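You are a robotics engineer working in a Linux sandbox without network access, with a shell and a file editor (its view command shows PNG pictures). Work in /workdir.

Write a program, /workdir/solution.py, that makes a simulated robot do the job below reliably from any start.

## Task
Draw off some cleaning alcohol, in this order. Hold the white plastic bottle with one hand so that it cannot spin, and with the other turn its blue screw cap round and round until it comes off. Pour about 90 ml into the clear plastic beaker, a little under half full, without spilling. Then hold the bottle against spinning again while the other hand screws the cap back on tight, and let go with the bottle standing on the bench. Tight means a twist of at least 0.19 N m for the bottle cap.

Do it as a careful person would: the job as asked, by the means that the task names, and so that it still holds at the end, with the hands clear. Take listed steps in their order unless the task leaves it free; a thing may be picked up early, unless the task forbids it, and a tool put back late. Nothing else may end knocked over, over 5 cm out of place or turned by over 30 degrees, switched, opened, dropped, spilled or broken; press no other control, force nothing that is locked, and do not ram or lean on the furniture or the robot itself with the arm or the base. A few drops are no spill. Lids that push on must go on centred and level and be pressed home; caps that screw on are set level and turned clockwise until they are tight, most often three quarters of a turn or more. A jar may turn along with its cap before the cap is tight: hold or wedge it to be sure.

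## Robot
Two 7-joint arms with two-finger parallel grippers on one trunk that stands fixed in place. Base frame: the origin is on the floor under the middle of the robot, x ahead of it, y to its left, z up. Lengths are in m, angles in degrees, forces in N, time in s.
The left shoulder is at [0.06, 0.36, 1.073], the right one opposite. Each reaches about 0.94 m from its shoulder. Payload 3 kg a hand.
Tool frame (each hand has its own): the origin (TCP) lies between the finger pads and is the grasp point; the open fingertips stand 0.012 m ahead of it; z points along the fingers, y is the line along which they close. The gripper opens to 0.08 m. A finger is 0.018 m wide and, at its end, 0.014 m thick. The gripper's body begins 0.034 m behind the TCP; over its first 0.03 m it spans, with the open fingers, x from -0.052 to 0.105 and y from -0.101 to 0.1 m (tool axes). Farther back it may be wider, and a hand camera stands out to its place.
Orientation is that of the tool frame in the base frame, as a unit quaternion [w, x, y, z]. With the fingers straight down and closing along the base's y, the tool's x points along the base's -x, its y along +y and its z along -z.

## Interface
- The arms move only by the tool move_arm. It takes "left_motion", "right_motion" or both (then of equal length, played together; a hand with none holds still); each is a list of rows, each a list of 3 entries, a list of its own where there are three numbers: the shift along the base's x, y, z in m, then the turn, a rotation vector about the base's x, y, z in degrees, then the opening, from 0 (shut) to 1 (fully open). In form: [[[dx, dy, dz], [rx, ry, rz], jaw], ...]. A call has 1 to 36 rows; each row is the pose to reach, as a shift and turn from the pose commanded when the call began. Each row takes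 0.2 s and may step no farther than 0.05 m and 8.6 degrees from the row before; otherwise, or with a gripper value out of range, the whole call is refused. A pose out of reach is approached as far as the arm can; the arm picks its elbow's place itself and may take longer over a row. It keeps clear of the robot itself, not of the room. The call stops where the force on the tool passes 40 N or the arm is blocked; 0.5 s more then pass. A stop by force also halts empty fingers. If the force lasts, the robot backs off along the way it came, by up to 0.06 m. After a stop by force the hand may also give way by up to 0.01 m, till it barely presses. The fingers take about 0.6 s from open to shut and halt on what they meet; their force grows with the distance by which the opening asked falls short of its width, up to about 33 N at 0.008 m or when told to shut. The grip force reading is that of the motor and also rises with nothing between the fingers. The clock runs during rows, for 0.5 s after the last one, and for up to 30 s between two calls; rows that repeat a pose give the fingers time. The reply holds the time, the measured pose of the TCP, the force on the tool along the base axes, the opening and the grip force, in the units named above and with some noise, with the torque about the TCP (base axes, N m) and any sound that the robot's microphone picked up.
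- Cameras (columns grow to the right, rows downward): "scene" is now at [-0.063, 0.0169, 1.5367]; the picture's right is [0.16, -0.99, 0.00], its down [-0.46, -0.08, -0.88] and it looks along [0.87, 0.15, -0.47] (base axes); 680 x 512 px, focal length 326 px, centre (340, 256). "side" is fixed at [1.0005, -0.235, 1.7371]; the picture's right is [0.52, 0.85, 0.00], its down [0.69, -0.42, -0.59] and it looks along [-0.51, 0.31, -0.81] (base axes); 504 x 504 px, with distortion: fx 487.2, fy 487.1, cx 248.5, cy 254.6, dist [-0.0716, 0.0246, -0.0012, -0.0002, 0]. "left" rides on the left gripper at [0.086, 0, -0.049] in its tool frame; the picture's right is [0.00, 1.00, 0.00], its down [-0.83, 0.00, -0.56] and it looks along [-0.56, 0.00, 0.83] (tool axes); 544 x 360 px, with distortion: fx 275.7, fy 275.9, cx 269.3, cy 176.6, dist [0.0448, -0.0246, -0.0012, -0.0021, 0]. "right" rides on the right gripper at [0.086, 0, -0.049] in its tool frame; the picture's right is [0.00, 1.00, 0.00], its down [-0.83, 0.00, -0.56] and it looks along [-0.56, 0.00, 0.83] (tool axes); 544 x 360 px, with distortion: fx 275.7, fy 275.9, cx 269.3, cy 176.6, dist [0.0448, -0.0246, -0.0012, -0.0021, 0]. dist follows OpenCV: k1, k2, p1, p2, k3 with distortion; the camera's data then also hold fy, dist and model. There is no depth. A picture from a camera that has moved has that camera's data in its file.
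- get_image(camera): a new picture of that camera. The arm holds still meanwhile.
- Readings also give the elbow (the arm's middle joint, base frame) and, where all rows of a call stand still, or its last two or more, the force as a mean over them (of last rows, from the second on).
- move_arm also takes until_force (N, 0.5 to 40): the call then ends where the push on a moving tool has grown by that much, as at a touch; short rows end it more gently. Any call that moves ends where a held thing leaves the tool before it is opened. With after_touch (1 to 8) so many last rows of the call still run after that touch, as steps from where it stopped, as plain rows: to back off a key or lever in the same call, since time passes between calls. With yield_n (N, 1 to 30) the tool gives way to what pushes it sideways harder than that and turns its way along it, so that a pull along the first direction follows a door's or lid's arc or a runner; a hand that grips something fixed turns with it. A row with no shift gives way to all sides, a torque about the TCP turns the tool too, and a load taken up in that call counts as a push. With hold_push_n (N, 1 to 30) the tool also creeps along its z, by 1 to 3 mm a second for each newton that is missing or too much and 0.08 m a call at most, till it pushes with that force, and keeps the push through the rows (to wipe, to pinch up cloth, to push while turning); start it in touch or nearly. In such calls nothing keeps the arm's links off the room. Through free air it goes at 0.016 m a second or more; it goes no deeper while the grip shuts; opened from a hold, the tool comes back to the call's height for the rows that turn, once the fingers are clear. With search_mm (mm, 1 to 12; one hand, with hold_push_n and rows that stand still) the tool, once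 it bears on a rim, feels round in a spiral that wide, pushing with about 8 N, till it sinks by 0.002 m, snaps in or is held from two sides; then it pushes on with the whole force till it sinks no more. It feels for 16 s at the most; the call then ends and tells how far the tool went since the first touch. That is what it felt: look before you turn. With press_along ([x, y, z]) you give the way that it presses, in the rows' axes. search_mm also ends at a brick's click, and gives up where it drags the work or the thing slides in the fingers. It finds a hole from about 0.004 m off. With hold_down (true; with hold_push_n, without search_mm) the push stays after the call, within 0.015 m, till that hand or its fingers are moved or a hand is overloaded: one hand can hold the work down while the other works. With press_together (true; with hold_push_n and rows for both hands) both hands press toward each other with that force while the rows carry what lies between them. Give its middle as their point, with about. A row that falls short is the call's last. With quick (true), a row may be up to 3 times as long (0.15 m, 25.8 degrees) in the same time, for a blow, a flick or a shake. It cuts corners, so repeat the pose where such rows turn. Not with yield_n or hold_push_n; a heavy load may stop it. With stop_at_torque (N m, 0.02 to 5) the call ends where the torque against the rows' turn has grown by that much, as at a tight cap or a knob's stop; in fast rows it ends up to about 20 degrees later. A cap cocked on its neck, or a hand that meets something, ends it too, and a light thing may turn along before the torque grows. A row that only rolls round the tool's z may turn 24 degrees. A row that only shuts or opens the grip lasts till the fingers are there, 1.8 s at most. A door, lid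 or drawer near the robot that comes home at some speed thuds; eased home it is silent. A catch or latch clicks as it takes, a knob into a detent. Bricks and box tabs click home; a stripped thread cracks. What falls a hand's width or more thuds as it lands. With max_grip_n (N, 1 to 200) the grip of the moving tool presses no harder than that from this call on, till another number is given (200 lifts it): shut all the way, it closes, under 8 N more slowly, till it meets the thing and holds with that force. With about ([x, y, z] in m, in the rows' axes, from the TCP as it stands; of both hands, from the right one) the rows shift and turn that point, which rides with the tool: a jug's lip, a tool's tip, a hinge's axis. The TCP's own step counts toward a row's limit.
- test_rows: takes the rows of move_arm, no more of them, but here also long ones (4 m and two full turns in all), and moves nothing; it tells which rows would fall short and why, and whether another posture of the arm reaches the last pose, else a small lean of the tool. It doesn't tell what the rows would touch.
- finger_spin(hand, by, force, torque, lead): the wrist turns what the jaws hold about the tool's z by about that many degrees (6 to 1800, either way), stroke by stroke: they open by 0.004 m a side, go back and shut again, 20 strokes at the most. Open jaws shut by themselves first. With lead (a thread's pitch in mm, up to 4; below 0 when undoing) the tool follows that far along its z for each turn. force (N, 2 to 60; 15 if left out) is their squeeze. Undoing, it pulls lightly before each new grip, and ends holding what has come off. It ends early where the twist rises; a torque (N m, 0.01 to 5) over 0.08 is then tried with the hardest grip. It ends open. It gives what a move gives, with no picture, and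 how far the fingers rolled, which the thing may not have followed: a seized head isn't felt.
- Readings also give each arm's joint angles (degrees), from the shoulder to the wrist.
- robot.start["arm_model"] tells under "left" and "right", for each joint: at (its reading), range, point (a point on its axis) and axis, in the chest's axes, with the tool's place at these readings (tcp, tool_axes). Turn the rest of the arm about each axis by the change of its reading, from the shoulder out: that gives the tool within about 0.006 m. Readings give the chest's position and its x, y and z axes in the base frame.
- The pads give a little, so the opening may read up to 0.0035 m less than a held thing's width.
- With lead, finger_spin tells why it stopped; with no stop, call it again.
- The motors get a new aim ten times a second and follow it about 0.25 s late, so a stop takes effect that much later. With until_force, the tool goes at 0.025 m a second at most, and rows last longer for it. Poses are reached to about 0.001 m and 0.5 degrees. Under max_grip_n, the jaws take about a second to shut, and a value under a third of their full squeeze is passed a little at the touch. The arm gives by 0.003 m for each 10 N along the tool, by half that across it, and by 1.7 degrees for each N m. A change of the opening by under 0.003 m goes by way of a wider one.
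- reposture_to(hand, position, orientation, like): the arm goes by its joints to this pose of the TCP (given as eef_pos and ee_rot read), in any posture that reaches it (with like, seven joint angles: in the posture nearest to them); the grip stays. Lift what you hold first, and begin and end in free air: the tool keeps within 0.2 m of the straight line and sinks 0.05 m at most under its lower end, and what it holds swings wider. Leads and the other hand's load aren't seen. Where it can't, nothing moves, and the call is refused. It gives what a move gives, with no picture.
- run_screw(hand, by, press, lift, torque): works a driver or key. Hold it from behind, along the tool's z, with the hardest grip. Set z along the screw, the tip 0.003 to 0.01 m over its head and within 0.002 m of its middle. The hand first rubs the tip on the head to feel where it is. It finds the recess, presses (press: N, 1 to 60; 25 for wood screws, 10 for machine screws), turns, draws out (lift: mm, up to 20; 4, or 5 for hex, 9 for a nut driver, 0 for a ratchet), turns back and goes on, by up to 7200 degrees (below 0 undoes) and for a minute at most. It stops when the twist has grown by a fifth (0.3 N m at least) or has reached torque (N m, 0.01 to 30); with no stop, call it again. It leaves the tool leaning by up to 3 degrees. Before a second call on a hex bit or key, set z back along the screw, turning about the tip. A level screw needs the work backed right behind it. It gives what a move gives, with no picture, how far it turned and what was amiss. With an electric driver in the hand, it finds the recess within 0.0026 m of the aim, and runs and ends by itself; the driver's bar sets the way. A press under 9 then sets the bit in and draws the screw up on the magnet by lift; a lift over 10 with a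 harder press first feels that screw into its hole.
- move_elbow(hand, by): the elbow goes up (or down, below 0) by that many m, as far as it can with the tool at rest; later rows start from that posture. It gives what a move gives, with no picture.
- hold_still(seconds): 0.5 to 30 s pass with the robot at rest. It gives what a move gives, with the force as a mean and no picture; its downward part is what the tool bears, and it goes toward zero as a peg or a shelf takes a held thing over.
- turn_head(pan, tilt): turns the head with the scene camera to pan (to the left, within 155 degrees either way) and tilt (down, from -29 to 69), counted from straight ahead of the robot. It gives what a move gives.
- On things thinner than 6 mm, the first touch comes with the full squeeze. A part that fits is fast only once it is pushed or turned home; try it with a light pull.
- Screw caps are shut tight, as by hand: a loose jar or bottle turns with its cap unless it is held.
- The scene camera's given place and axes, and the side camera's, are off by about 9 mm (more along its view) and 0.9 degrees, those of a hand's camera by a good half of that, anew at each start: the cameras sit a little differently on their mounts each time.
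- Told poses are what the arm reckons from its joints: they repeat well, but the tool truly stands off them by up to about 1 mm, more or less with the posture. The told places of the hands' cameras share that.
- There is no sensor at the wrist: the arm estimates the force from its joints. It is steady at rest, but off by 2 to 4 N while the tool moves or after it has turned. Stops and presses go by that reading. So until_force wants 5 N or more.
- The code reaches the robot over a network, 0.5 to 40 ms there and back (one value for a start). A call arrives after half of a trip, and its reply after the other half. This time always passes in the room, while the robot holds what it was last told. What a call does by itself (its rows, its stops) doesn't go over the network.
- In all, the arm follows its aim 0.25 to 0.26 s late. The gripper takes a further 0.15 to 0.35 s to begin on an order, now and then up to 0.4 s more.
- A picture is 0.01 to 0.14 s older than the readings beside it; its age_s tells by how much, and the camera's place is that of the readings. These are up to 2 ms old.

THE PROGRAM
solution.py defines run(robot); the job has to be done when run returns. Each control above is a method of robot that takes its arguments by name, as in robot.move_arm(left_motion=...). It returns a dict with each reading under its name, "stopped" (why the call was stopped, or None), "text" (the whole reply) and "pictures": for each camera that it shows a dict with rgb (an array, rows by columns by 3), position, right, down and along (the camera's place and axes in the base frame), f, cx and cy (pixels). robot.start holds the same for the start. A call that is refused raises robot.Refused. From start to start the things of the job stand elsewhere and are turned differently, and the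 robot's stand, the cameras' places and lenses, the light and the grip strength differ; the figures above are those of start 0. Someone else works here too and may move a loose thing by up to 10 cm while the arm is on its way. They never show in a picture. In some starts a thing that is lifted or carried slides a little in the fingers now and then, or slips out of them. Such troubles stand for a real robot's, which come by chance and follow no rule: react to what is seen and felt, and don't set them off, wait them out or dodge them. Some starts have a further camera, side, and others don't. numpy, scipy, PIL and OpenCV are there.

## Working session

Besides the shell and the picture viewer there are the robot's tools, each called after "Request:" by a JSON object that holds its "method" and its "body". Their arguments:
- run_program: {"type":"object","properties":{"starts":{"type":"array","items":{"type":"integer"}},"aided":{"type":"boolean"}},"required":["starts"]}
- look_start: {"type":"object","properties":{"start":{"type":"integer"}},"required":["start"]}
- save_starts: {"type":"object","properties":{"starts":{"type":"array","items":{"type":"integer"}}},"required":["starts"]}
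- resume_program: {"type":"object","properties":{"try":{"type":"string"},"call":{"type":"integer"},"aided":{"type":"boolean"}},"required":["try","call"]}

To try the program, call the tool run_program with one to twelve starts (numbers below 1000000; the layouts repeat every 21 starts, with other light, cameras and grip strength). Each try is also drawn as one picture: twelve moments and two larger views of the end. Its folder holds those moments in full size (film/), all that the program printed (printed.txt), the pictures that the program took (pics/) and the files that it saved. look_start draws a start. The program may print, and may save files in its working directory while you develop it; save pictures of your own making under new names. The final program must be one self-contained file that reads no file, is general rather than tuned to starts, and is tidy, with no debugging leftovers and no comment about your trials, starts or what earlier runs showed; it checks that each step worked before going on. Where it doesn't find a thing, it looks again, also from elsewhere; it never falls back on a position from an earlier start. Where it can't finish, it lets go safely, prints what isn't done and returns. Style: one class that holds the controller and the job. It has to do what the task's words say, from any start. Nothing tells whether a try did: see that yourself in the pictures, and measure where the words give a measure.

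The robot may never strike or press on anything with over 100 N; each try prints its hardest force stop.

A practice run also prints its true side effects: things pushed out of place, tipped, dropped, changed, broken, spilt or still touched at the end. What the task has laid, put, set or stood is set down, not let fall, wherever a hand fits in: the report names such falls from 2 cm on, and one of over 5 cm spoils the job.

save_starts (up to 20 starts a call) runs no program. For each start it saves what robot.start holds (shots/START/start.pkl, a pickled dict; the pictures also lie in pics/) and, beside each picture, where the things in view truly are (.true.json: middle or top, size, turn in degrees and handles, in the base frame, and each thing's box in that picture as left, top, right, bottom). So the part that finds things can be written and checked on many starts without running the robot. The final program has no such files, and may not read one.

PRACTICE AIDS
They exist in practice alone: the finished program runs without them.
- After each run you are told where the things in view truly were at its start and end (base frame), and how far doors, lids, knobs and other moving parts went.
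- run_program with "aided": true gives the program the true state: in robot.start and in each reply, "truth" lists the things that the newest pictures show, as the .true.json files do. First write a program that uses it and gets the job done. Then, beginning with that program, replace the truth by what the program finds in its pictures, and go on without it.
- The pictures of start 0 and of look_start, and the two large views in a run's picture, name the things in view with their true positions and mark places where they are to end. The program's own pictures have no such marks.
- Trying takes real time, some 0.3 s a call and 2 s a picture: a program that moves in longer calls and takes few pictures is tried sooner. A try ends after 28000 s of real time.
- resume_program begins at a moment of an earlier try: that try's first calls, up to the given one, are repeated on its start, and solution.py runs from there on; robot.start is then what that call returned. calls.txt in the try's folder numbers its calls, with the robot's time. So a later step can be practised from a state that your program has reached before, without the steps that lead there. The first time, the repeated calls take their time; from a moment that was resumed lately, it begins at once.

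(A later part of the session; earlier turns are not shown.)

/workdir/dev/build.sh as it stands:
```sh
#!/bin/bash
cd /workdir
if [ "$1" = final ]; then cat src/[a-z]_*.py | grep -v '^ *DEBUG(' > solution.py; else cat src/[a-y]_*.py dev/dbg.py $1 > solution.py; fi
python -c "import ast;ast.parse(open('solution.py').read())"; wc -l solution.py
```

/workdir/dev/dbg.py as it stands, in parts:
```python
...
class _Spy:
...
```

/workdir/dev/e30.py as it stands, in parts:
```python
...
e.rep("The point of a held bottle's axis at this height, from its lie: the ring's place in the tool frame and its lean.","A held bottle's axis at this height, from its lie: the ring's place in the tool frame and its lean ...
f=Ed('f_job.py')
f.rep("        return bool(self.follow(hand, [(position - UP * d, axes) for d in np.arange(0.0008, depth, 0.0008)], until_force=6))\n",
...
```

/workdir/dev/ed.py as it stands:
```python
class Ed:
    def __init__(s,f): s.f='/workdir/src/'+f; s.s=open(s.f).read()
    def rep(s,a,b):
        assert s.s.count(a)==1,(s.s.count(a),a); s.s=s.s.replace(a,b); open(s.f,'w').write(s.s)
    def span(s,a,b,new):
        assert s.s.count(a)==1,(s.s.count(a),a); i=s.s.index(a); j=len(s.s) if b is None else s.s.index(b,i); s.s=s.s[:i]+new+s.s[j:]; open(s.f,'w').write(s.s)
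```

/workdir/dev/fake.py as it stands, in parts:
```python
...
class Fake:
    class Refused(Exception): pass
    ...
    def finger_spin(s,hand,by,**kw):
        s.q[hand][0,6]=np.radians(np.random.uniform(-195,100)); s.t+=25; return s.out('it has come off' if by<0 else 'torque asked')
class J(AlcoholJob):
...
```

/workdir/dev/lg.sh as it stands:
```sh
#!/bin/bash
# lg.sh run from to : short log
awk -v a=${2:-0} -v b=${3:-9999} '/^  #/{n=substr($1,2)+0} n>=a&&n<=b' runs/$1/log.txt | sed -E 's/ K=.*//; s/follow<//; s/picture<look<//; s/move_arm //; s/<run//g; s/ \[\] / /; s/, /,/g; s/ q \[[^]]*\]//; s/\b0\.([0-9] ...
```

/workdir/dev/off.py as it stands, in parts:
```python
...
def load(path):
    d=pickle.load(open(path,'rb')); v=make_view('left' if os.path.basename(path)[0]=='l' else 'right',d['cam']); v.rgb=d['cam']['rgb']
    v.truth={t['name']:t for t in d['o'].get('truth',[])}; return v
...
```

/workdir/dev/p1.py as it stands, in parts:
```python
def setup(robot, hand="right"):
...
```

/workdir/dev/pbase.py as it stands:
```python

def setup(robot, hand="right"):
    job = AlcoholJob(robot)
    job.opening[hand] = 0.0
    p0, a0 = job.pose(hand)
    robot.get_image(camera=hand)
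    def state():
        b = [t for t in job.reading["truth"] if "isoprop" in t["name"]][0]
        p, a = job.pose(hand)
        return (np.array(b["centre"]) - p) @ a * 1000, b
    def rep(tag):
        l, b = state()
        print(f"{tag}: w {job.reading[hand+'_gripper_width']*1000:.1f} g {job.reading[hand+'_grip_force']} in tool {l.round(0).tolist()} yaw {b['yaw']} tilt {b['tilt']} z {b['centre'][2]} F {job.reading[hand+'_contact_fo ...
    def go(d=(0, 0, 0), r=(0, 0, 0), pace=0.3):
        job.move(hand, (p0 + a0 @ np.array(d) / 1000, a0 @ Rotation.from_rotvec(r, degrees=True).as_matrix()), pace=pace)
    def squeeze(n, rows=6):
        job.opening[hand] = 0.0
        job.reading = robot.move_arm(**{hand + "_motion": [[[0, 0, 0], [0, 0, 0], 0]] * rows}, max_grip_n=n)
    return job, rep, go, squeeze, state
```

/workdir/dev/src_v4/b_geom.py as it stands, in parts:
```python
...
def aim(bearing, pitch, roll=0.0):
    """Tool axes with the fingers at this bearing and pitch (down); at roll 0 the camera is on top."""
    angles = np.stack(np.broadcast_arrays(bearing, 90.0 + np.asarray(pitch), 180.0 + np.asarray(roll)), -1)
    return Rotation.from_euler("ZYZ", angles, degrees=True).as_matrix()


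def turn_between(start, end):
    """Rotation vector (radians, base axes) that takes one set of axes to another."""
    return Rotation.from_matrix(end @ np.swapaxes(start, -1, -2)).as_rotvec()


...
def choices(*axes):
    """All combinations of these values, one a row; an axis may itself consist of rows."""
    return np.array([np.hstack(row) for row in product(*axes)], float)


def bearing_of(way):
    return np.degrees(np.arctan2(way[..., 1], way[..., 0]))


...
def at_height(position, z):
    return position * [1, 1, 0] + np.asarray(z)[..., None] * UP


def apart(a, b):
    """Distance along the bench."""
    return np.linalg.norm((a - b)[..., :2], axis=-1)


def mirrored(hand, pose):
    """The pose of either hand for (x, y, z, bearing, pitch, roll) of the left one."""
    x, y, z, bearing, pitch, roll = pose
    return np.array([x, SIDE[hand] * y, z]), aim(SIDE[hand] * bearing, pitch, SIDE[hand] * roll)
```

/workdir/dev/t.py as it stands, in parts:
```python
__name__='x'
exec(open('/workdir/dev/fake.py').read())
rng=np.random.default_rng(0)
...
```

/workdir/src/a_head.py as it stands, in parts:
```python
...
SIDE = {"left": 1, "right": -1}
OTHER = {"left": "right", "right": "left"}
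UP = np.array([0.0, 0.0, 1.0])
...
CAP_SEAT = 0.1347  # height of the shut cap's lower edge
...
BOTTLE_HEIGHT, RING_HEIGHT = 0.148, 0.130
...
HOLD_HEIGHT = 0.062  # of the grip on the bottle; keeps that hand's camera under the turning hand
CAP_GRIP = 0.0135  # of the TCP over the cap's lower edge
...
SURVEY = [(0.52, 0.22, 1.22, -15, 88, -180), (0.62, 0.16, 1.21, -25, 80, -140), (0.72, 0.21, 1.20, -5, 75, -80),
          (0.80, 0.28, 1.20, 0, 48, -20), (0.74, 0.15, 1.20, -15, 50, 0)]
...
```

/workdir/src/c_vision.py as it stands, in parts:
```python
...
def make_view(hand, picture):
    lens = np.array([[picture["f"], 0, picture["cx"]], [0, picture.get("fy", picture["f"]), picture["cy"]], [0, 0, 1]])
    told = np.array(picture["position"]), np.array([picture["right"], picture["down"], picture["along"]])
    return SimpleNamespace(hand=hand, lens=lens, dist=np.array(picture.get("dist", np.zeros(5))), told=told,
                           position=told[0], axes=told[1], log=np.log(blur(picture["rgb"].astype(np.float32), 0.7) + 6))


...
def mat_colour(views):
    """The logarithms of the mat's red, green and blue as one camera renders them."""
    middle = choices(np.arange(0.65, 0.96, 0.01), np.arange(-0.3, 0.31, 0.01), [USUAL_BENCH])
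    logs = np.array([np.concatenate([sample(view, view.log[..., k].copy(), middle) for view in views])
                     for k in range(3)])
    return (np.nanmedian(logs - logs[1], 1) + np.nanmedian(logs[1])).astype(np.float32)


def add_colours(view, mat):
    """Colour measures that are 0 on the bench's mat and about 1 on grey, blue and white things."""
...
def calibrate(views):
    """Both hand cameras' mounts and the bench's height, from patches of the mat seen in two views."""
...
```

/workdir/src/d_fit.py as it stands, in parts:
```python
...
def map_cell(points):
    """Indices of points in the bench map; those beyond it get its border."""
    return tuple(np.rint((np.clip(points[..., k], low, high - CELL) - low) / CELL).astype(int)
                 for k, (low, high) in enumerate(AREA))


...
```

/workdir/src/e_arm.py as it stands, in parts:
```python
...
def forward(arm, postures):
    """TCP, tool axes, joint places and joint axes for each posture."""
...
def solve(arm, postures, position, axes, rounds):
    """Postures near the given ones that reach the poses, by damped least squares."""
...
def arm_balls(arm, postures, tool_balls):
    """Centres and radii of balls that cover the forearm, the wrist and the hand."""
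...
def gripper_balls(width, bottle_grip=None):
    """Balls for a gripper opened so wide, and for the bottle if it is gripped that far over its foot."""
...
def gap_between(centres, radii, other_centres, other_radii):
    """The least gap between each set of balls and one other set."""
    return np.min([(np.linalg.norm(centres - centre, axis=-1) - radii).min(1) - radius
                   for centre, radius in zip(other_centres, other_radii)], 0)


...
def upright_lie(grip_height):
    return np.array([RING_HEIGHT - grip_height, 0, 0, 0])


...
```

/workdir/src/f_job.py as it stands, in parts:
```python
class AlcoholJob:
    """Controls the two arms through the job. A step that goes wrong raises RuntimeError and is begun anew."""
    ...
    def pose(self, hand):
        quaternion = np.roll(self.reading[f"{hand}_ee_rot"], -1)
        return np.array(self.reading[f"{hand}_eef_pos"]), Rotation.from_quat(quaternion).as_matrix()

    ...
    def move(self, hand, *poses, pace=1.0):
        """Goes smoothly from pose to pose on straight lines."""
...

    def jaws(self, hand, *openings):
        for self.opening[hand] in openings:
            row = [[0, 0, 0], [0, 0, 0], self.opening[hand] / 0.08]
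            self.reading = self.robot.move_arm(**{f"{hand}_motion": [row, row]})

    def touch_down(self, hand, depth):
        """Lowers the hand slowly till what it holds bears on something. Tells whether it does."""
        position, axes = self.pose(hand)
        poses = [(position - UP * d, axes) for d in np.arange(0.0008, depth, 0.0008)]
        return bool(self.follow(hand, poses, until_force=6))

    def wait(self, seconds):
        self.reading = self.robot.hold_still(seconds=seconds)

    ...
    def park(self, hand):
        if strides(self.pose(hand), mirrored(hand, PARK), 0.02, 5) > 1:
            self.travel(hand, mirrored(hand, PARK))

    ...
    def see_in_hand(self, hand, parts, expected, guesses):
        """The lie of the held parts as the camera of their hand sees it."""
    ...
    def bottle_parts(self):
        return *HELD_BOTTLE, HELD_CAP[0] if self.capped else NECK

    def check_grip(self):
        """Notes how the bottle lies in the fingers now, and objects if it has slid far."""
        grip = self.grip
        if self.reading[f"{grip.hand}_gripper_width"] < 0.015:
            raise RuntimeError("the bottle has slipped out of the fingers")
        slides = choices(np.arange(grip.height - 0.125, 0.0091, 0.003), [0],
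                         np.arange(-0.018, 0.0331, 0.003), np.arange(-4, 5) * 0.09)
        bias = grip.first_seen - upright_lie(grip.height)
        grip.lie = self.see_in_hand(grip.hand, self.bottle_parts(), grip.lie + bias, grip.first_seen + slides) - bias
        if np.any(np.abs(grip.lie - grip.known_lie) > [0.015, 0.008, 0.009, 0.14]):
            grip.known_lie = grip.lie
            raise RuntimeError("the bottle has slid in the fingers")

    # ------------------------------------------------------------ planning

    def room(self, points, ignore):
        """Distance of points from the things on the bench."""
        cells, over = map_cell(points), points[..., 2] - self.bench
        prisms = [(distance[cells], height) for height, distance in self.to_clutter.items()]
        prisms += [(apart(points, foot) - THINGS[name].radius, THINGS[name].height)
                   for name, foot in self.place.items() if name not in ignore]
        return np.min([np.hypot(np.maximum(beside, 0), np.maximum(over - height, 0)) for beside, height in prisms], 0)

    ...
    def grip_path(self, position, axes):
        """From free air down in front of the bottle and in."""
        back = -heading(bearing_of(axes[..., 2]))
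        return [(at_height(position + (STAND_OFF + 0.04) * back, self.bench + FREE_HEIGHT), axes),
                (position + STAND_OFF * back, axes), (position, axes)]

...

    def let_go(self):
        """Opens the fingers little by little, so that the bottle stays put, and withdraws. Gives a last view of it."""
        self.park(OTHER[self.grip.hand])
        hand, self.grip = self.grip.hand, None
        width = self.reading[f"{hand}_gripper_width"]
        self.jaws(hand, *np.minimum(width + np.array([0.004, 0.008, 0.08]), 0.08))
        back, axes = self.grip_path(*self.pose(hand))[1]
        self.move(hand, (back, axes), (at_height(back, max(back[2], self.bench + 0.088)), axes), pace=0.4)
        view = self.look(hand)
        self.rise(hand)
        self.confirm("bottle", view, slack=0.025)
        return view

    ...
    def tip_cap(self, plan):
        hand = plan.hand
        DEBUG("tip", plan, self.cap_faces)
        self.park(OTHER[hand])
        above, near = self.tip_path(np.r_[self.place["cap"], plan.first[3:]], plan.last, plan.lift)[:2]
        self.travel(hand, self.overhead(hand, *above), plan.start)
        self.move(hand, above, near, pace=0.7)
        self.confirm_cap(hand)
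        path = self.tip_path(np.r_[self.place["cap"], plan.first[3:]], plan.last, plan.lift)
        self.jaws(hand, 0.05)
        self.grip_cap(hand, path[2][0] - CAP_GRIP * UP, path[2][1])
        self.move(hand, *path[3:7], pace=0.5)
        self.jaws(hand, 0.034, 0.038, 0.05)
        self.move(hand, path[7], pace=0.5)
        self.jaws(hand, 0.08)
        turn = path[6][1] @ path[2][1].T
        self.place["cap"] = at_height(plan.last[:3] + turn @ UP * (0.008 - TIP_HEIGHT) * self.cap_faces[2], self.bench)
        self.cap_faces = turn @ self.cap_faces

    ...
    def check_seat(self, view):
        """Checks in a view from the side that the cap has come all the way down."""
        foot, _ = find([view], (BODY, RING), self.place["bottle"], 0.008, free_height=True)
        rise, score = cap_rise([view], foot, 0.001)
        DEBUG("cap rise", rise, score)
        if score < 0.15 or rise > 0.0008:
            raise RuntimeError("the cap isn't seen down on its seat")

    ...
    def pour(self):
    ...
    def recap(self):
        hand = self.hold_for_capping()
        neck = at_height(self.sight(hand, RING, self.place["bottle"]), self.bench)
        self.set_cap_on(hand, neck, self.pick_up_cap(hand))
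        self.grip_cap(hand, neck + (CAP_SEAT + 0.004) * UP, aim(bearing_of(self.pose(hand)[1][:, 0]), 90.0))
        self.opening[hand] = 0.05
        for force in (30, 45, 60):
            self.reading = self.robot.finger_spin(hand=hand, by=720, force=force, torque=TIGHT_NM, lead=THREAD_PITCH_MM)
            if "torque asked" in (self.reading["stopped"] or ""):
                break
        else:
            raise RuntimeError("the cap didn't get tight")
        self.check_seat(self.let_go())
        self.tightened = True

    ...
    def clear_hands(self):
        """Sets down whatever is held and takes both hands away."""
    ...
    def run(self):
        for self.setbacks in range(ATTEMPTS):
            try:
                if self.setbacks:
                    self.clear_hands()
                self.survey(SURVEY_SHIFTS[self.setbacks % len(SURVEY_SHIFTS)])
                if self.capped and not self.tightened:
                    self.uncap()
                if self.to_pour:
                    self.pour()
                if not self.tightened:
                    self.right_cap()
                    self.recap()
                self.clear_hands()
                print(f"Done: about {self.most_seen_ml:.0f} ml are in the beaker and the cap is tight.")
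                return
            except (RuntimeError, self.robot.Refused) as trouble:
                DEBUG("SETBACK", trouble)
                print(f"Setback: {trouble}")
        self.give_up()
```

```bash
cd /workdir && cat dev/pbase.py - > dev/p1.py <<'E'
def run(robot):
    job, rep, go, squeeze, state = setup(robot); H = "right"
    rng = np.random.default_rng(1)
    job.wait(0.5)
    b0 = bearing_of(job.pose(H)[1][:, 2]); home = job.pose(H)[0]
    out = []
    for k in range(70):
        w = job.reading[H + "_gripper_width"]; l0, b = state()
        phase = (b["yaw"] - bearing_of(job.pose(H)[1][:, 2]))
        job.jaws(H, w + 0.004, w + 0.008, 0.08)
        ys = [state()[0][1:].round().astype(int).tolist()]
        while abs(ys[-1][0]) > 5 and len(ys) < 6:
            job.jaws(H, 0.064); squeeze(3); ys.append(("t", state()[1]["tilt"]))
            job.jaws(H, 0.062, 0.066, 0.08); ys.append(state()[0][1:].round().astype(int).tolist())
        if len(ys) > 1: print(k, f"phase {phase:.0f} w {w*1000:.1f} z {l0[2]:.0f}", ys)
        out.append(f"{phase:.0f}/{w*1000:.1f}/{l0[2]:.0f}/{ys[0][0]}")
        c = np.array(state()[1]["centre"]); a = aim(b0 + rng.uniform(-12, 12), 0.0)
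        job.move(H, (at_height(c, home[2]) + a[:, 2] * rng.uniform(-0.002, 0.002), a), pace=0.8)
        job.jaws(H, 0.064); squeeze(200, 2)
        job.move(H, (job.pose(H)[0] + 0.004 * UP, a), (home + 0.004 * UP, a), (home - 0.0015 * UP, a))
    print(" ".join(out))
E
dev/build.sh dev/p1.py
```

```text
1538 solution.py
```

Request:
{"method": "resume_program", "body": {"try": "030_start159", "call": 279, "aided": true}}

```text
start 159: the program crashed; ended at 619 s after 47 calls; force stops 0; side effects: none; picture: runs/034_start159/film.png
truly, at the start (base frame, m): isopropanol bottle middle [0.657, 0.022, 0.976], turned -172.0 degrees; plastic beaker middle [0.634, -0.181, 0.942], turned -112.0 degrees; parts scale tare button middle [0.712, -0.305, 0.921], slid to -0.0 (shut 0.0, open 0.002); bottle cap middle [0.657, 0.022, 1.045], turned -172.0 degrees; parts scale middle [0.798, -0.25, 0.911], turned -90.0 degrees; brass spacer middle [0.821, -0.45, 0.906], turned 15.0 degrees
truly, at the end (base frame, m): isopropanol bottle middle [0.66, 0.023, 0.976], turned -165.0 degrees; plastic beaker middle [0.634, -0.181, 0.942], turned -113.0 degrees; bottle cap middle [0.66, 0.023, 1.046], turned 10.0 degrees; pliers middle [0.878, 0.095, 0.91], turned -60.0 degrees; left rework bench drawer middle [0.796, 0.129, 0.778], slid to 0.0 (shut 0.0, open 0.415); parts scale middle [0.798, -0.25, 0.911], turned -90.0 degrees; parts scale tare button middle [0.712, -0.305, 0.921], slid to -0.0 (shut 0.0, open 0.002); safety goggles middle [0.998, 0.35, 0.939], turned -70.0 degrees
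truly, parts that move: parts scale tare button slides from 0 (shut) to 2 (open) mm: -0 at the start, -0 to -0 on the way, -0 at the end; left rework bench drawer slides from 0 (shut) to 415 (open) mm: 0 at the start, 0 to 0 on the way, 0 at the end
0 phase -162 w 55.8 z -0 [[11, -5], ('t', 1), [0, -5]]
Traceback (most recent call last):
  File "solution.py", line 1535, in run
    job.move(H, (at_height(c, home[2]) + a[:, 2] * rng.uniform(-0.002, 0.002), a), pace=0.8)
    ~~~~~~~~^^^^^^^^^^^^^^^^^^^^^^^^^^^^^^^^^^^^^^^^^^^^^^^^^^^^^^^^^^^^^^^^^^^^^^^^^^^^^^^^
  File "solution.py", line 648, in move
    raise RuntimeError(f"the {hand} hand didn't get there ({stopped or 'it fell short'})")
RuntimeError: the right hand didn't get there (it fell short)
```

```bash
cd /workdir && python - <<'E'
s=open('dev/p1.py').read()
s=s.replace("rng.uniform(-12, 12)","rng.uniform(0, 7)")
s=s.replace("        job.move(H, (at_height(c","        with suppress(RuntimeError): job.move(H, (at_height(c")
s=s.replace("        job.move(H, (job.pose(H)[0] + 0.004 * UP, a), (home + 0.004 * UP, a), (home - 0.0015 * UP, a))","        with suppress(RuntimeError): job.move(H, (job.pose(H)[0] + 0.004 * UP, a), (home + 0.004 * UP, aim(b0, 0.0)), (home - 0.0015 * UP, aim(b0, 0.0)))")
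s=s.replace("range(70)","range(50)")
open('dev/p1.py','w').write(s)
E
dev/build.sh dev/p1.py
```

```text
1538 solution.py
```

Request:
{"method": "resume_program", "body": {"try": "030_start159", "call": 279, "aided": true}}

```text
start 159: the program ran to its end; ended at 1198 s after 463 calls; force stops 0; side effects: ipa bottle is still touched; picture: runs/035_start159/film.png
truly, at the start (base frame, m): isopropanol bottle middle [0.657, 0.022, 0.976], turned -172.0 degrees; plastic beaker middle [0.634, -0.181, 0.942], turned -112.0 degrees; parts scale tare button middle [0.712, -0.305, 0.921], slid to -0.0 (shut 0.0, open 0.002); bottle cap middle [0.657, 0.022, 1.045], turned -172.0 degrees; parts scale middle [0.798, -0.25, 0.911], turned -90.0 degrees; brass spacer middle [0.821, -0.45, 0.906], turned 15.0 degrees
truly, at the end (base frame, m): isopropanol bottle middle [0.658, 0.023, 0.976], turned 10.0 degrees; plastic beaker middle [0.634, -0.181, 0.942], turned -113.0 degrees; bottle cap middle [0.658, 0.023, 1.046], turned -175.0 degrees; pliers middle [0.878, 0.095, 0.91], turned -60.0 degrees; left rework bench drawer middle [0.796, 0.129, 0.778], slid to 0.0 (shut 0.0, open 0.415); parts scale middle [0.798, -0.25, 0.911], turned -90.0 degrees; parts scale tare button middle [0.712, -0.305, 0.921], slid to -0.0 (shut 0.0, open 0.002); safety goggles middle [0.998, 0.35, 0.939], turned -70.0 degrees
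truly, parts that move: parts scale tare button slides from 0 (shut) to 2 (open) mm: -0 at the start, -0 to -0 on the way, -0 at the end; left rework bench drawer slides from 0 (shut) to 415 (open) mm: 0 at the start, 0 to 0 on the way, 0 at the end
0 phase -162 w 55.8 z -0 [[11, -5], ('t', 1), [0, -5]]
23 phase 130 w 55.8 z -0 [[-12, -4], ('t', 0), [-1, -2]]
39 phase 68 w 56.4 z -2 [[-12, -5], ('t', 1), [-4, -4]]
-162/55.8/-0/11 -155/56.7/-2/0 -155/56.7/-2/0 -158/56.4/1/0 -165/55.5/1/0 191/55.8/3/0 187/56.4/-1/0 184/56.7/-0/0 182/56.7/-0/1 180/57.0/0/0 179/57.0/0/0 173/56.4/1/0 170/56.1/-1/0 162/55.8/-0/0 158/56.4/-0/0 160/56.1/-0/0 157/56.4/2/0 153/56.7/-2/-1 148/57.0/-1/0 148/57.0/0/-1 145/56.7/1/1 140/56.4/-2/0 136/55.5/2/-1 130/55.8/-0/-12 124/56.7/-1/0 124/56.7/-2/0 119/57.0/-1/0 118/56.7/-0/0 117/57.0/2/0 110/56.4/-1/0 105/55.5/-1/0 102/55.8/1/0 98/56.4/-1/1 92/56.7/2/0 91/57.0/-1/0 85/56.7/-2/-2 83/56.4/-0/0 77/55.8/-0/-1 72/55.8/1/1 68/56.4/-2/-12 60/57.0/-2/0 54/56.7/0/0 49/55.8/1/0 43/55.5/3/0 37/56.4/2/0 35/56.7/0/0 29/57.0/2/0 28/56.7/1/3 26/56.7/1/-1 26/56.7/-1/1
```

```bash
cd /workdir && cat > dev/e31.py <<'E'
from ed import Ed
f=Ed('f_job.py')
f.rep("def jaws(self, hand, *openings):","def jaws(self, hand, *openings, **options):")
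f.rep("""[row, row]})""","""[row, row]}, **options)""")
f.rep('''            raise RuntimeError("the bottle has slid in the fingers")
''','''            raise RuntimeError("the bottle has slid in the fingers")

    def clings(self, hand):
        """Tells whether the bottle is seen to have gone along with one of the opened fingers."""
        position, axes = self.pose(hand)
        standing = np.r_[(self.bench + RING_HEIGHT - position[2]) * axes[2], np.arcsin(axes[2, 2])]
        shifts = choices([-0.003, 0, 0.003], np.arange(-0.014, 0.0141, 0.002), np.arange(-0.021, 0.0211, 0.003), [0])
        with suppress(RuntimeError):
            return abs(self.see_in_hand(hand, self.bottle_parts(), standing, standing + shifts)[1]) > 0.007
        return False
''')
f.span('''    def let_go(self):''','''        back, axes = self.grip_path(*self.pose(hand))[1]''','''    def release(self, hand):
        """Opens the fingers little by little. A pad that clings to the bottle is freed by a light pinch."""
        for pinch in (3, 3, 6, 12, 3, 3):
            width = self.reading[f"{hand}_gripper_width"]
            self.jaws(hand, *np.minimum(width + np.array([0.004, 0.008]), 0.08))
            self.jaws(hand, 0.08, max_grip_n=200)
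            if not self.clings(hand):
                return
            self.jaws(hand, 0.064)
            self.jaws(hand, 0.0, 0.0, max_grip_n=pinch)
        raise RuntimeError("the bottle clings to a finger")

    def let_go(self):
        """Releases the standing bottle and withdraws. Gives a last view of it."""
        hand = self.grip.hand
        self.park(OTHER[hand])
        self.release(hand)
        self.grip = None
''')
f.rep('''                    self.pour()
                if not''','''                    self.pour()
                elif self.grip:
                    self.let_go()
                if not''')
E
cd dev && python e31.py && cd .. && python - <<'E'
import re,glob,numpy as np
def vec(s): return np.array([float(x) for x in re.findall(r'-?\d+\.?\d*(?:e-?\d+)?',s)])
D=[]
for f in sorted(glob.glob('runs/02[3-9]*/log.txt')):
    L=open(f).read().split('\n')
    for i,l in enumerate(L):
        if 'confirm_cap<lay_cap_aside' in l and L[i+1].startswith('attitude'):
            tcp=vec(re.search(r' t \S+ (\[.*?\])',L[i-1]).group(1)); v=vec(L[i+1]); D.append((round(np.linalg.norm(v[:2]-tcp[:2])*1000,1),f[5:-8]))
print(len(D),sorted(D)[-6:])
E
cat runs/030_start166/pics/002_left.json | head -c 700
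```

```text
60 [(np.float64(2.1), '028_start143'), (np.float64(2.1), '029_start145'), (np.float64(2.2), '028_start142'), (np.float64(2.4), '027_start127'), (np.float64(2.4), '027_start135'), (np.float64(2.9), '026_start115')]
{"position": [0.4353, 0.2413, 1.2648], "right": [0.2575, 0.9663, 0.0063], "down": [0.7777, -0.2111, 0.5921], "along": [0.5734, -0.1476, -0.8059], "f": 275.7, "cx": 269.3, "cy": 176.6, "fy": 275.9, "dist": [0.0448, -0.0246, -0.0012, -0.0021, 0], "model": "radial", "age_s": 0.026}
```

```bash
cd /workdir && cat > dev/mkcal.py <<'E'
exec(open('/workdir/dev/off.py').read())
import json
for run in sys.argv[1:]:
    fs=sorted(glob.glob(f'runs/{run}/pics/*.png'),key=lambda f:int(f.split('/')[-1].split('_')[0]))
    fs=[f for f in fs if not f.split('/')[-1].startswith('000')][:10]
    views=[]
    for f in fs:
        d=json.load(open(f[:-3]+'json')); d['rgb']=cv2.imread(f)[...,::-1]; views.append(make_view('left' if 'left' in f else 'right',d))
    mats={h:mat_colour([v for v in views if v.hand==h]) for h in SIDE}
    for v in views: add_colours(v,mats[v.hand])
    m,z=calibrate(views); print(run,z)
    pickle.dump(dict(mats=mats,mounts=m,bench=z),open(f'dev/cal_{run}.pkl','wb'))
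E
python dev/mkcal.py 030_start159 030_start166
cat > dev/p2.py <<'E'

def run(robot):
    spy = _Spy(robot); job = AlcoholJob(spy); spy.job = job
    s = 159 if robot.start["right_eef_pos"][1] < 0.1 else 166
    vars(job).update(pickle.load(open(f"/workdir/dev/cal_030_start{s}.pkl", "rb")))
    job.opening["right"] = 0.0
    lie = upright_lie(HOLD_HEIGHT)
    job.grip = SimpleNamespace(hand="right", height=HOLD_HEIGHT, lie=lie, known_lie=lie, first_seen=lie, aloft=False, rescues=0)
    job.place["bottle"] = at_height(job.pose("right")[0], job.bench)
    job.to_pour = False
    job.check_seat(job.let_go())
    if s == 166:
        job.clear_hands(); job.run()
E
dev/build.sh dev/p2.py
```

```text
030_start159 0.9015268989746282
030_start166 0.9018740630491888
1534 solution.py
```

Request:
{"method": "resume_program", "body": {"try": "030_start159", "call": 279, "aided": true}}

```text
start 159: the program ran to its end; ended at 575 s after 15 calls; force stops 0; side effects: none; picture: runs/036_start159/film.png
truly, at the start (base frame, m): isopropanol bottle middle [0.657, 0.022, 0.976], turned -172.0 degrees; plastic beaker middle [0.634, -0.181, 0.942], turned -112.0 degrees; parts scale tare button middle [0.712, -0.305, 0.921], slid to -0.0 (shut 0.0, open 0.002); bottle cap middle [0.657, 0.022, 1.045], turned -172.0 degrees; parts scale middle [0.798, -0.25, 0.911], turned -90.0 degrees; brass spacer middle [0.821, -0.45, 0.906], turned 15.0 degrees
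truly, at the end (base frame, m): isopropanol bottle middle [0.654, 0.023, 0.976], turned -164.0 degrees; plastic beaker middle [0.634, -0.181, 0.942], turned -113.0 degrees; bottle cap middle [0.654, 0.023, 1.046], turned 11.0 degrees; pliers middle [0.878, 0.095, 0.91], turned -60.0 degrees
truly, parts that move: parts scale tare button slides from 0 (shut) to 2 (open) mm: -0 at the start, -0 to -0 on the way, -0 at the end; left rework bench drawer slides from 0 (shut) to 415 (open) mm: 0 at the start, 0 to 0 on the way, 0 at the end
```

Request:
{"method": "resume_program", "body": {"try": "030_start166", "call": 209, "aided": true}}

```text
start 166: the program ran to its end; ended at 746 s after 156 calls; force stops 0; side effects: none; picture: runs/037_start166/film.png
truly, at the start (base frame, m): isopropanol bottle middle [0.724, 0.234, 0.976], turned 9.0 degrees; plastic beaker middle [0.682, 0.055, 0.942], turned -77.0 degrees; bottle cap middle [0.724, 0.234, 1.045], turned 9.0 degrees; parts scale tare button middle [0.712, -0.255, 0.921], slid to -0.0 (shut 0.0, open 0.002)
truly, at the end (base frame, m): isopropanol bottle middle [0.722, 0.233, 0.976], turned 3.0 degrees; plastic beaker middle [0.682, 0.055, 0.942], turned -77.0 degrees; bottle cap middle [0.722, 0.233, 1.046], turned -6.0 degrees
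truly, parts that move: parts scale tare button slides from 0 (shut) to 2 (open) mm: -0 at the start, -0 to -0 on the way, -0 at the end; left rework bench drawer slides from 0 (shut) to 415 (open) mm: 0 at the start, 0 to 0 on the way, 0 at the end
Done: about 0 ml are in the beaker and the cap is tight.
```

```bash
cd /workdir; dev/lg.sh 036_start159 0 30 200; grep -h "in hand\|cap rise\|capped\|SETB" runs/037_start166/log.txt
```

```text
  #1 right jaws<release<let_go t 554.0 [.6591,.0227,.9638] F [-1.2,.2,-3.5] w .0597 B=[.654,.023,.976]/0 C=[.654,.023,1.046]/0
  #2 right jaws<release<let_go t 555.0 [.659,.0227,.9638] F [-1.0,.5,-2.8] w .0639 B=[.653,.021,.976]/0 C=[.653,.021,1.046]/0
  #3 right jaws<release<let_go t 556.3 [.659,.0228,.9638] F [-1.5,.7,-2.6] w .0798 B=[.652,.013,.976]/0 C=[.652,.013,1.046]/0
  #4 pic right see_in_hand<clings B=[.652,.013,.976]/0 C=[.652,.013,1.046]/0
in hand [69.6 11.1 -4.9] -.0 .61
  #5 right jaws<release<let_go t 558.7 [.659,.0226,.9638] F [-2.7,-.5,-2.8] w .0639 B=[.654,.021,.976]/1 C=[.654,.022,1.046]/1
  #6 right jaws<release<let_go t 561.3 [.6589,.0222,.9637] F [-2.7,-.8,-4.0] w .0579 B=[.654,.024,.976]/1 C=[.654,.025,1.046]/1
  #7 right jaws<release<let_go t 562.2 [.6589,.0222,.9637] F [-2.7,-.6,-3.9] w .0579 B=[.654,.024,.976]/1 C=[.654,.025,1.046]/1
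  #8 right jaws<release<let_go t 564.2 [.6589,.0222,.9637] F [-2.6,-.4,-4.2] w .0618 B=[.654,.023,.976]/0 C=[.654,.023,1.046]/0
  #9 right jaws<release<let_go t 565.3 [.6589,.0222,.9637] F [-2.6,-.4,-4.2] w .0657 B=[.654,.023,.976]/0 C=[.654,.023,1.046]/0
  #10 right jaws<release<let_go t 566.6 [.6589,.0222,.9637] F [-2.5,-.5,-4.2] w .0798 B=[.654,.023,.976]/0 C=[.654,.023,1.046]/0
  #11 pic right see_in_hand<clings B=[.654,.023,.976]/0 C=[.654,.023,1.046]/0
in hand [69.5  .6 -4.7] -.0 .61
  #12 right move<let_go t 571.0 [.5765,.041,.9901] F [-2.3,-.4,-2.2] w .0798 B=[.654,.023,.976]/0 C=[.654,.023,1.046]/0
  #13 right move<let_go t 571.9 [.5758,.0405,.9893] F [-2.2,-.1,-2.4] w .0798 B=[.654,.023,.976]/0 C=[.654,.023,1.046]/0
  #14 pic right let_go B=[.654,.023,.976]/0 C=[.654,.023,1.046]/0
  #15 right move<rise<let_go t 574.7 [.5752,.0406,1.1812] F [.0,.6,-3.4] w .0798 B=[.654,.023,.976]/0 C=[.654,.023,1.046]/0
confirm bottle [.6532 .0229 .9015] .5028
cap rise -.0006 .6855
in hand [67.9 12.1 -4.2] 0.0 0.65
in hand [67.8  2.3 -4.1] 0.0 0.66
cap rise -0.0004 0.7058
capped 0.001 0.6708
in hand [67.6  1.  -0.3] 0.0 0.65
in hand [66.7  0.1 -0. ] 0.1 0.67
in hand [68.   0.7  0.4] 0.0 0.65
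in hand [ 1.1 -0.2 18.5] -90.0 0.57
in hand [ 1.3 -0.3 18.2] -91.8 0.6
in hand [67.7 -1.1  2.3] 0.1 0.64
cap rise -0.0004 0.7072
```

```bash
cd /workdir && nproc && ls runs/015_*/map.pkl | wc -l && cat > dev/fuzz.py <<'E'
import os
os.environ['OMP_NUM_THREADS']=os.environ['OPENBLAS_NUM_THREADS']='1'
import sys,traceback
ARGS=sys.argv[1:]; __name__='x'
exec(open('/workdir/dev/fake.py').read())
cv2.setNumThreads(1)
LOG=[]
def DEBUG(*a):
    if a[0]=='SETBACK': LOG.append('SETBACK '+str(a[1]))
def who(): return '<'.join(f.name for f in traceback.extract_stack()[::-1] if f.filename.endswith('f_job.py'))
class World(Fake):
    def init(s,j,rng,p):
        s.j=j; s.rng=rng; s.p=p; s.left=3; s.bench=j.bench; s.beaker=j.place['beaker'].copy()
        s.B=(j.place['bottle'].copy(),UP); s.cap='on'; s.hold={h:None for h in SIDE}; s.w={h:0.08 for h in SIDE}; s.ml=0; s.tight=True; s.bad=set()
    def fault(s,k=1):
        if s.left and s.rng.random()<s.p*k:
            s.left-=1; LOG.append('inject '+who()); return True
    def flag(s,m):
        key=m.split(' ')[0]+who()
        if key not in s.bad: s.bad.add(key); LOG.append('!! '+m+' '+who())
    def P(s,h): p,R=forward(s.arm[h],s.q[h])[:2]; return p[0],R[0]
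    def capfoot(s): return s.B[0]+CAP_SEAT*s.B[1] if isinstance(s.cap,str) else s.cap
    def out(s,stop=None):
        o=Fake.out(s,stop)
        for h in SIDE: o[h+'_gripper_width']=s.w[h]
        return o
    def step(s,h,jaw=None):
        p,R=s.P(h); H=s.hold[h]
        if H and H[0]=='B': s.B=(p+R@H[1],R@H[2])
        if H and H[0]=='C':
            c=p+R@H[1]
            if not isinstance(s.cap,str): s.cap=c
            elif np.linalg.norm(c-s.capfoot())>0.008:
                if s.tight: s.flag('pull-tight-cap')
                s.cap=c
        if jaw is not None:
            if H and jaw>s.w[h]+0.001:
                s.hold[h]=None
                if H[0]=='B':
                    if s.B[0][2]>s.bench+0.012 or s.B[1][2]<0.9: s.flag(f'drop-bottle {s.B[0][2]-s.bench:.3f} {s.B[1][2]:.2f}')
                    s.B=(at_height(s.B[0],s.bench),UP)
                elif not isinstance(s.cap,str):
                    if np.linalg.norm(s.cap-s.B[0]-CAP_SEAT*UP)<0.01: s.cap='on'
                    else:
                        if s.cap[2]>s.bench+0.02: s.flag(f'drop-cap {s.cap[2]-s.bench:.3f}')
                        s.cap=at_height(s.cap,s.bench)
            if not s.hold[h]:
                s.w[h]=jaw
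                if jaw<0.03 and np.linalg.norm(p-s.capfoot()-CAP_GRIP*UP)<0.012: s.hold[h]=('C',R.T@(s.capfoot()-p)); s.w[h]=0.0305
                elif jaw<0.056 and apart(p,s.B[0])<0.015 and p[2]<s.bench+0.1: s.hold[h]=('B',R.T@(s.B[0]-p),R.T@s.B[1]); s.w[h]=0.0565
        tilt=np.degrees(np.arccos(min(1,s.B[1][2])))
        if not isinstance(s.cap,str) and (tilt-82.3)*9.7>s.ml:
            s.ml=(tilt-82.3)*9.7
            if apart(s.B[0]+0.147*s.B[1],s.beaker)>0.015: s.flag('spill')
        c,r=arm_balls(s.arm[h],s.q[h],gripper_balls(s.w[h])); o=OTHER[h]
        oc,orr=arm_balls(s.arm[o],s.q[o],gripper_balls(s.w[o]))
        g=gap_between(c,r,oc[0],orr)[0]
        if g<-0.012: s.flag(f'arms {g:.3f}')
        c=c[0]; held=s.hold[h] and s.hold[h][0]=='B'
        bb=s.B[0]+np.outer([.029,.055,.08,.098],s.B[1])
        if held: c=np.vstack([c,bb]); r=np.r_[r,[.029]*4]
        else:
            g=gap_between(c[None],r,bb,[.029]*4)[0]
            if g<-0.005: s.flag(f'hit-bottle {g:.3f}')
        g=(np.hypot(np.maximum(apart(c,s.beaker)-0.031,0),np.maximum(c[:,2]-s.bench-0.08,0))-r).min()
        if g<-0.001: s.flag(f'hit-beaker {g:.3f}')
        on=s.j.to_edge[map_cell(c)]>0; g=(c[:,2]-r-s.bench)[on].min(initial=1)
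        if g<-0.004: s.flag(f'hit-bench {g:.3f}')
        if held: return s.B[0][2]<s.bench-0.0005
        if s.hold[h]:
            f=p+R@s.hold[h][1]; return f[2]<s.bench or (apart(f,s.B[0])<0.02 and f[2]<s.bench+CAP_SEAT+0.004)
    def move_arm(s,left_motion=None,right_motion=None,**kw):
        h='left' if left_motion else 'right'; p,R=forward(s.arm[h],s.q[h])[:2]; lp,lr=np.zeros(3),np.eye(3); rows=left_motion or right_motion
        stop=s.rng.integers(len(rows)) if np.any(rows[-1][0]) and not kw and s.fault(0.5) else -1
        for k,(d,r,j) in enumerate(rows):
            if k==stop: return s.out('blocked')
            M=Rotation.from_rotvec(r,degrees=True).as_matrix()
            if np.linalg.norm(d-lp)>0.05 or np.degrees(np.linalg.norm(turn_between(lr,M)))>(8.6 if np.linalg.norm(d-lp)>1e-6 else 24): s.flag('row'); raise s.Refused('row')
            lp,lr=np.array(d),M
            s.q[h]=solve(s.arm[h],s.q[h],p+d,M@R,3); s.t+=0.2
            if s.step(h,j*0.08) and 'until_force' in kw: return s.out('touch')
        return s.out()
    def reposture_to(s,hand,position,orientation,like):
        if s.fault(0.3): raise s.Refused('no')
        if s.hold[hand]: s.flag('travel-holding')
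        q0=s.q[hand]; q=solve(s.arm[hand],np.radians([like]),np.array(position),Rotation.from_quat(np.roll(orientation,-1)).as_matrix(),10)
        for k in np.linspace(0,1,7)[1:]: s.q[hand]=q0+(q-q0)*k; s.step(hand)
        return s.out()
    def finger_spin(s,hand,by,**kw):
        if not (s.hold[OTHER[hand]] and isinstance(s.cap,str)): s.flag('spin-wrong')
        if s.fault(2): raise s.Refused('no')
        s.q[hand][0,6]=np.radians(s.rng.uniform(-195,100)); s.tight=by>0; p,R=s.P(hand)
        s.hold[hand]=('C',R.T@(s.capfoot()-p)) if by<0 else None; s.w[hand]=0.0305 if by<0 else 0.04
        return s.out('it has come off' if by<0 else 'torque asked')
class K(J):
    def holds(s,*a): return AlcoholJob.holds(s,*a) and not s.robot.fault()
    def chk(s,k=1):
        if s.robot.fault(k): raise RuntimeError('injected')
    def confirm(s,*a,**k): s.chk()
    def check_seat(s,v): s.chk(5)
    def confirm_cap(s,h): s.chk(2)
    def sight(s,*a): r=J.sight(s,*a); s.chk(2); return r
    def see_in_hand(s,h,parts,e,g): s.chk(); return e
    def poured_ml(s,h): s.chk(); s.most_seen_ml=s.robot.ml; return s.robot.ml
    def survey(s,shift):
        for hand in SIDE:
            for number, pose in enumerate(SURVEY):
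                position, axes = mirrored(hand, pose); (s.move if number else s.travel)(hand, (position + shift, axes))
        w=s.robot; s.place={}; s.chk(); s.capped=isinstance(w.cap,str); s.place={'bottle':w.B[0].copy(),'beaker':w.beaker}
        if not s.capped: s.place['cap']=w.cap.copy()
runs=sorted(glob.glob('runs/015_*/map.pkl'))
for seed in map(int,ARGS):
    LOG.clear(); run=runs[seed%len(runs)][:-8]; j=setup(run); j.__class__=K; w=j.robot; w.__class__=World; w.init(j,np.random.default_rng(seed),[0.006,0.012,0.02][seed%3])
    print_=print; print=lambda *a:LOG.append(' '.join(a)) if not a[0].startswith('Setback') else None
    try: j.run()
    except Exception: LOG.append('!! CRASH '+traceback.format_exc()[-600:])
    print=print_
    ok=LOG[-1].startswith('Done') and w.tight and 83<w.ml<97 and not any(l.startswith('!!') for l in LOG)
    print(f'seed {seed} {run[9:]} ml {w.ml:.0f} faults {3-w.left}', 'ok' if ok else 'BAD\n   '+'\n   '.join(list(dict.fromkeys(LOG))[:14]),flush=True)
E
time (seq 0 15 | xargs -P 8 -n 2 python dev/fuzz.py 2>&1 | cut -c1-200)
```

```text
2
12
seed 6 start29 ml 90 faults 0 ok
seed 0 start0 ml 90 faults 0 ok
seed 12 start0 ml 90 faults 2 ok
seed 10 start7 ml 90 faults 0 ok
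seed 8 start4 ml 90 faults 3 ok
seed 14 start11 ml 90 faults 3 ok
seed 2 start11 ml 90 faults 3 ok
seed 11 start8 ml 90 faults 1 ok
seed 4 start16 ml 91 faults 3 BAD
   inject check_grip<tilt_till_enough<pour<run
   SETBACK injected
   inject take_bottle<hold_for_capping<recap<run
   inject follow<move<grip_cap<recap<run
   SETBACK the left hand didn't get there (blocked)
   !! arms -0.023 jaws<clear_hands<run
   !! arms -0.021 follow<move<rise<travel<park<clear_hands<run
   Done: about 91 ml are in the beaker and the cap is tight.
seed 15 start12 ml 90 faults 0 ok
seed 9 start6 ml 90 faults 0 ok
seed 7 start3 ml 90 faults 3 ok
seed 3 start12 ml 90 faults 3 ok
seed 1 start1 ml 90 faults 2 ok
seed 13 start1 ml 90 faults 3 ok
seed 5 start2 ml 90 faults 3 ok
real	6m37.889s
user	12m42.373s
sys	0m2.305s
```

```bash
cd /workdir && cat > dev/e32.py <<'E'
from ed import Ed
f=Ed('f_job.py')
f.rep("""                self.jaws(hand, 0.08)
                self.park(hand)
""","""                self.jaws(hand, max(self.opening[hand], 0.05))
                self.park(hand)
                self.jaws(hand, 0.08)
""")
E
cd dev && python e32.py && cd .. && dev/build.sh && (nohup nice python dev/fuzz.py $(seq 16 95) > dev/fuzz1.txt 2>&1 &)
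```

```text
1522 solution.py
```

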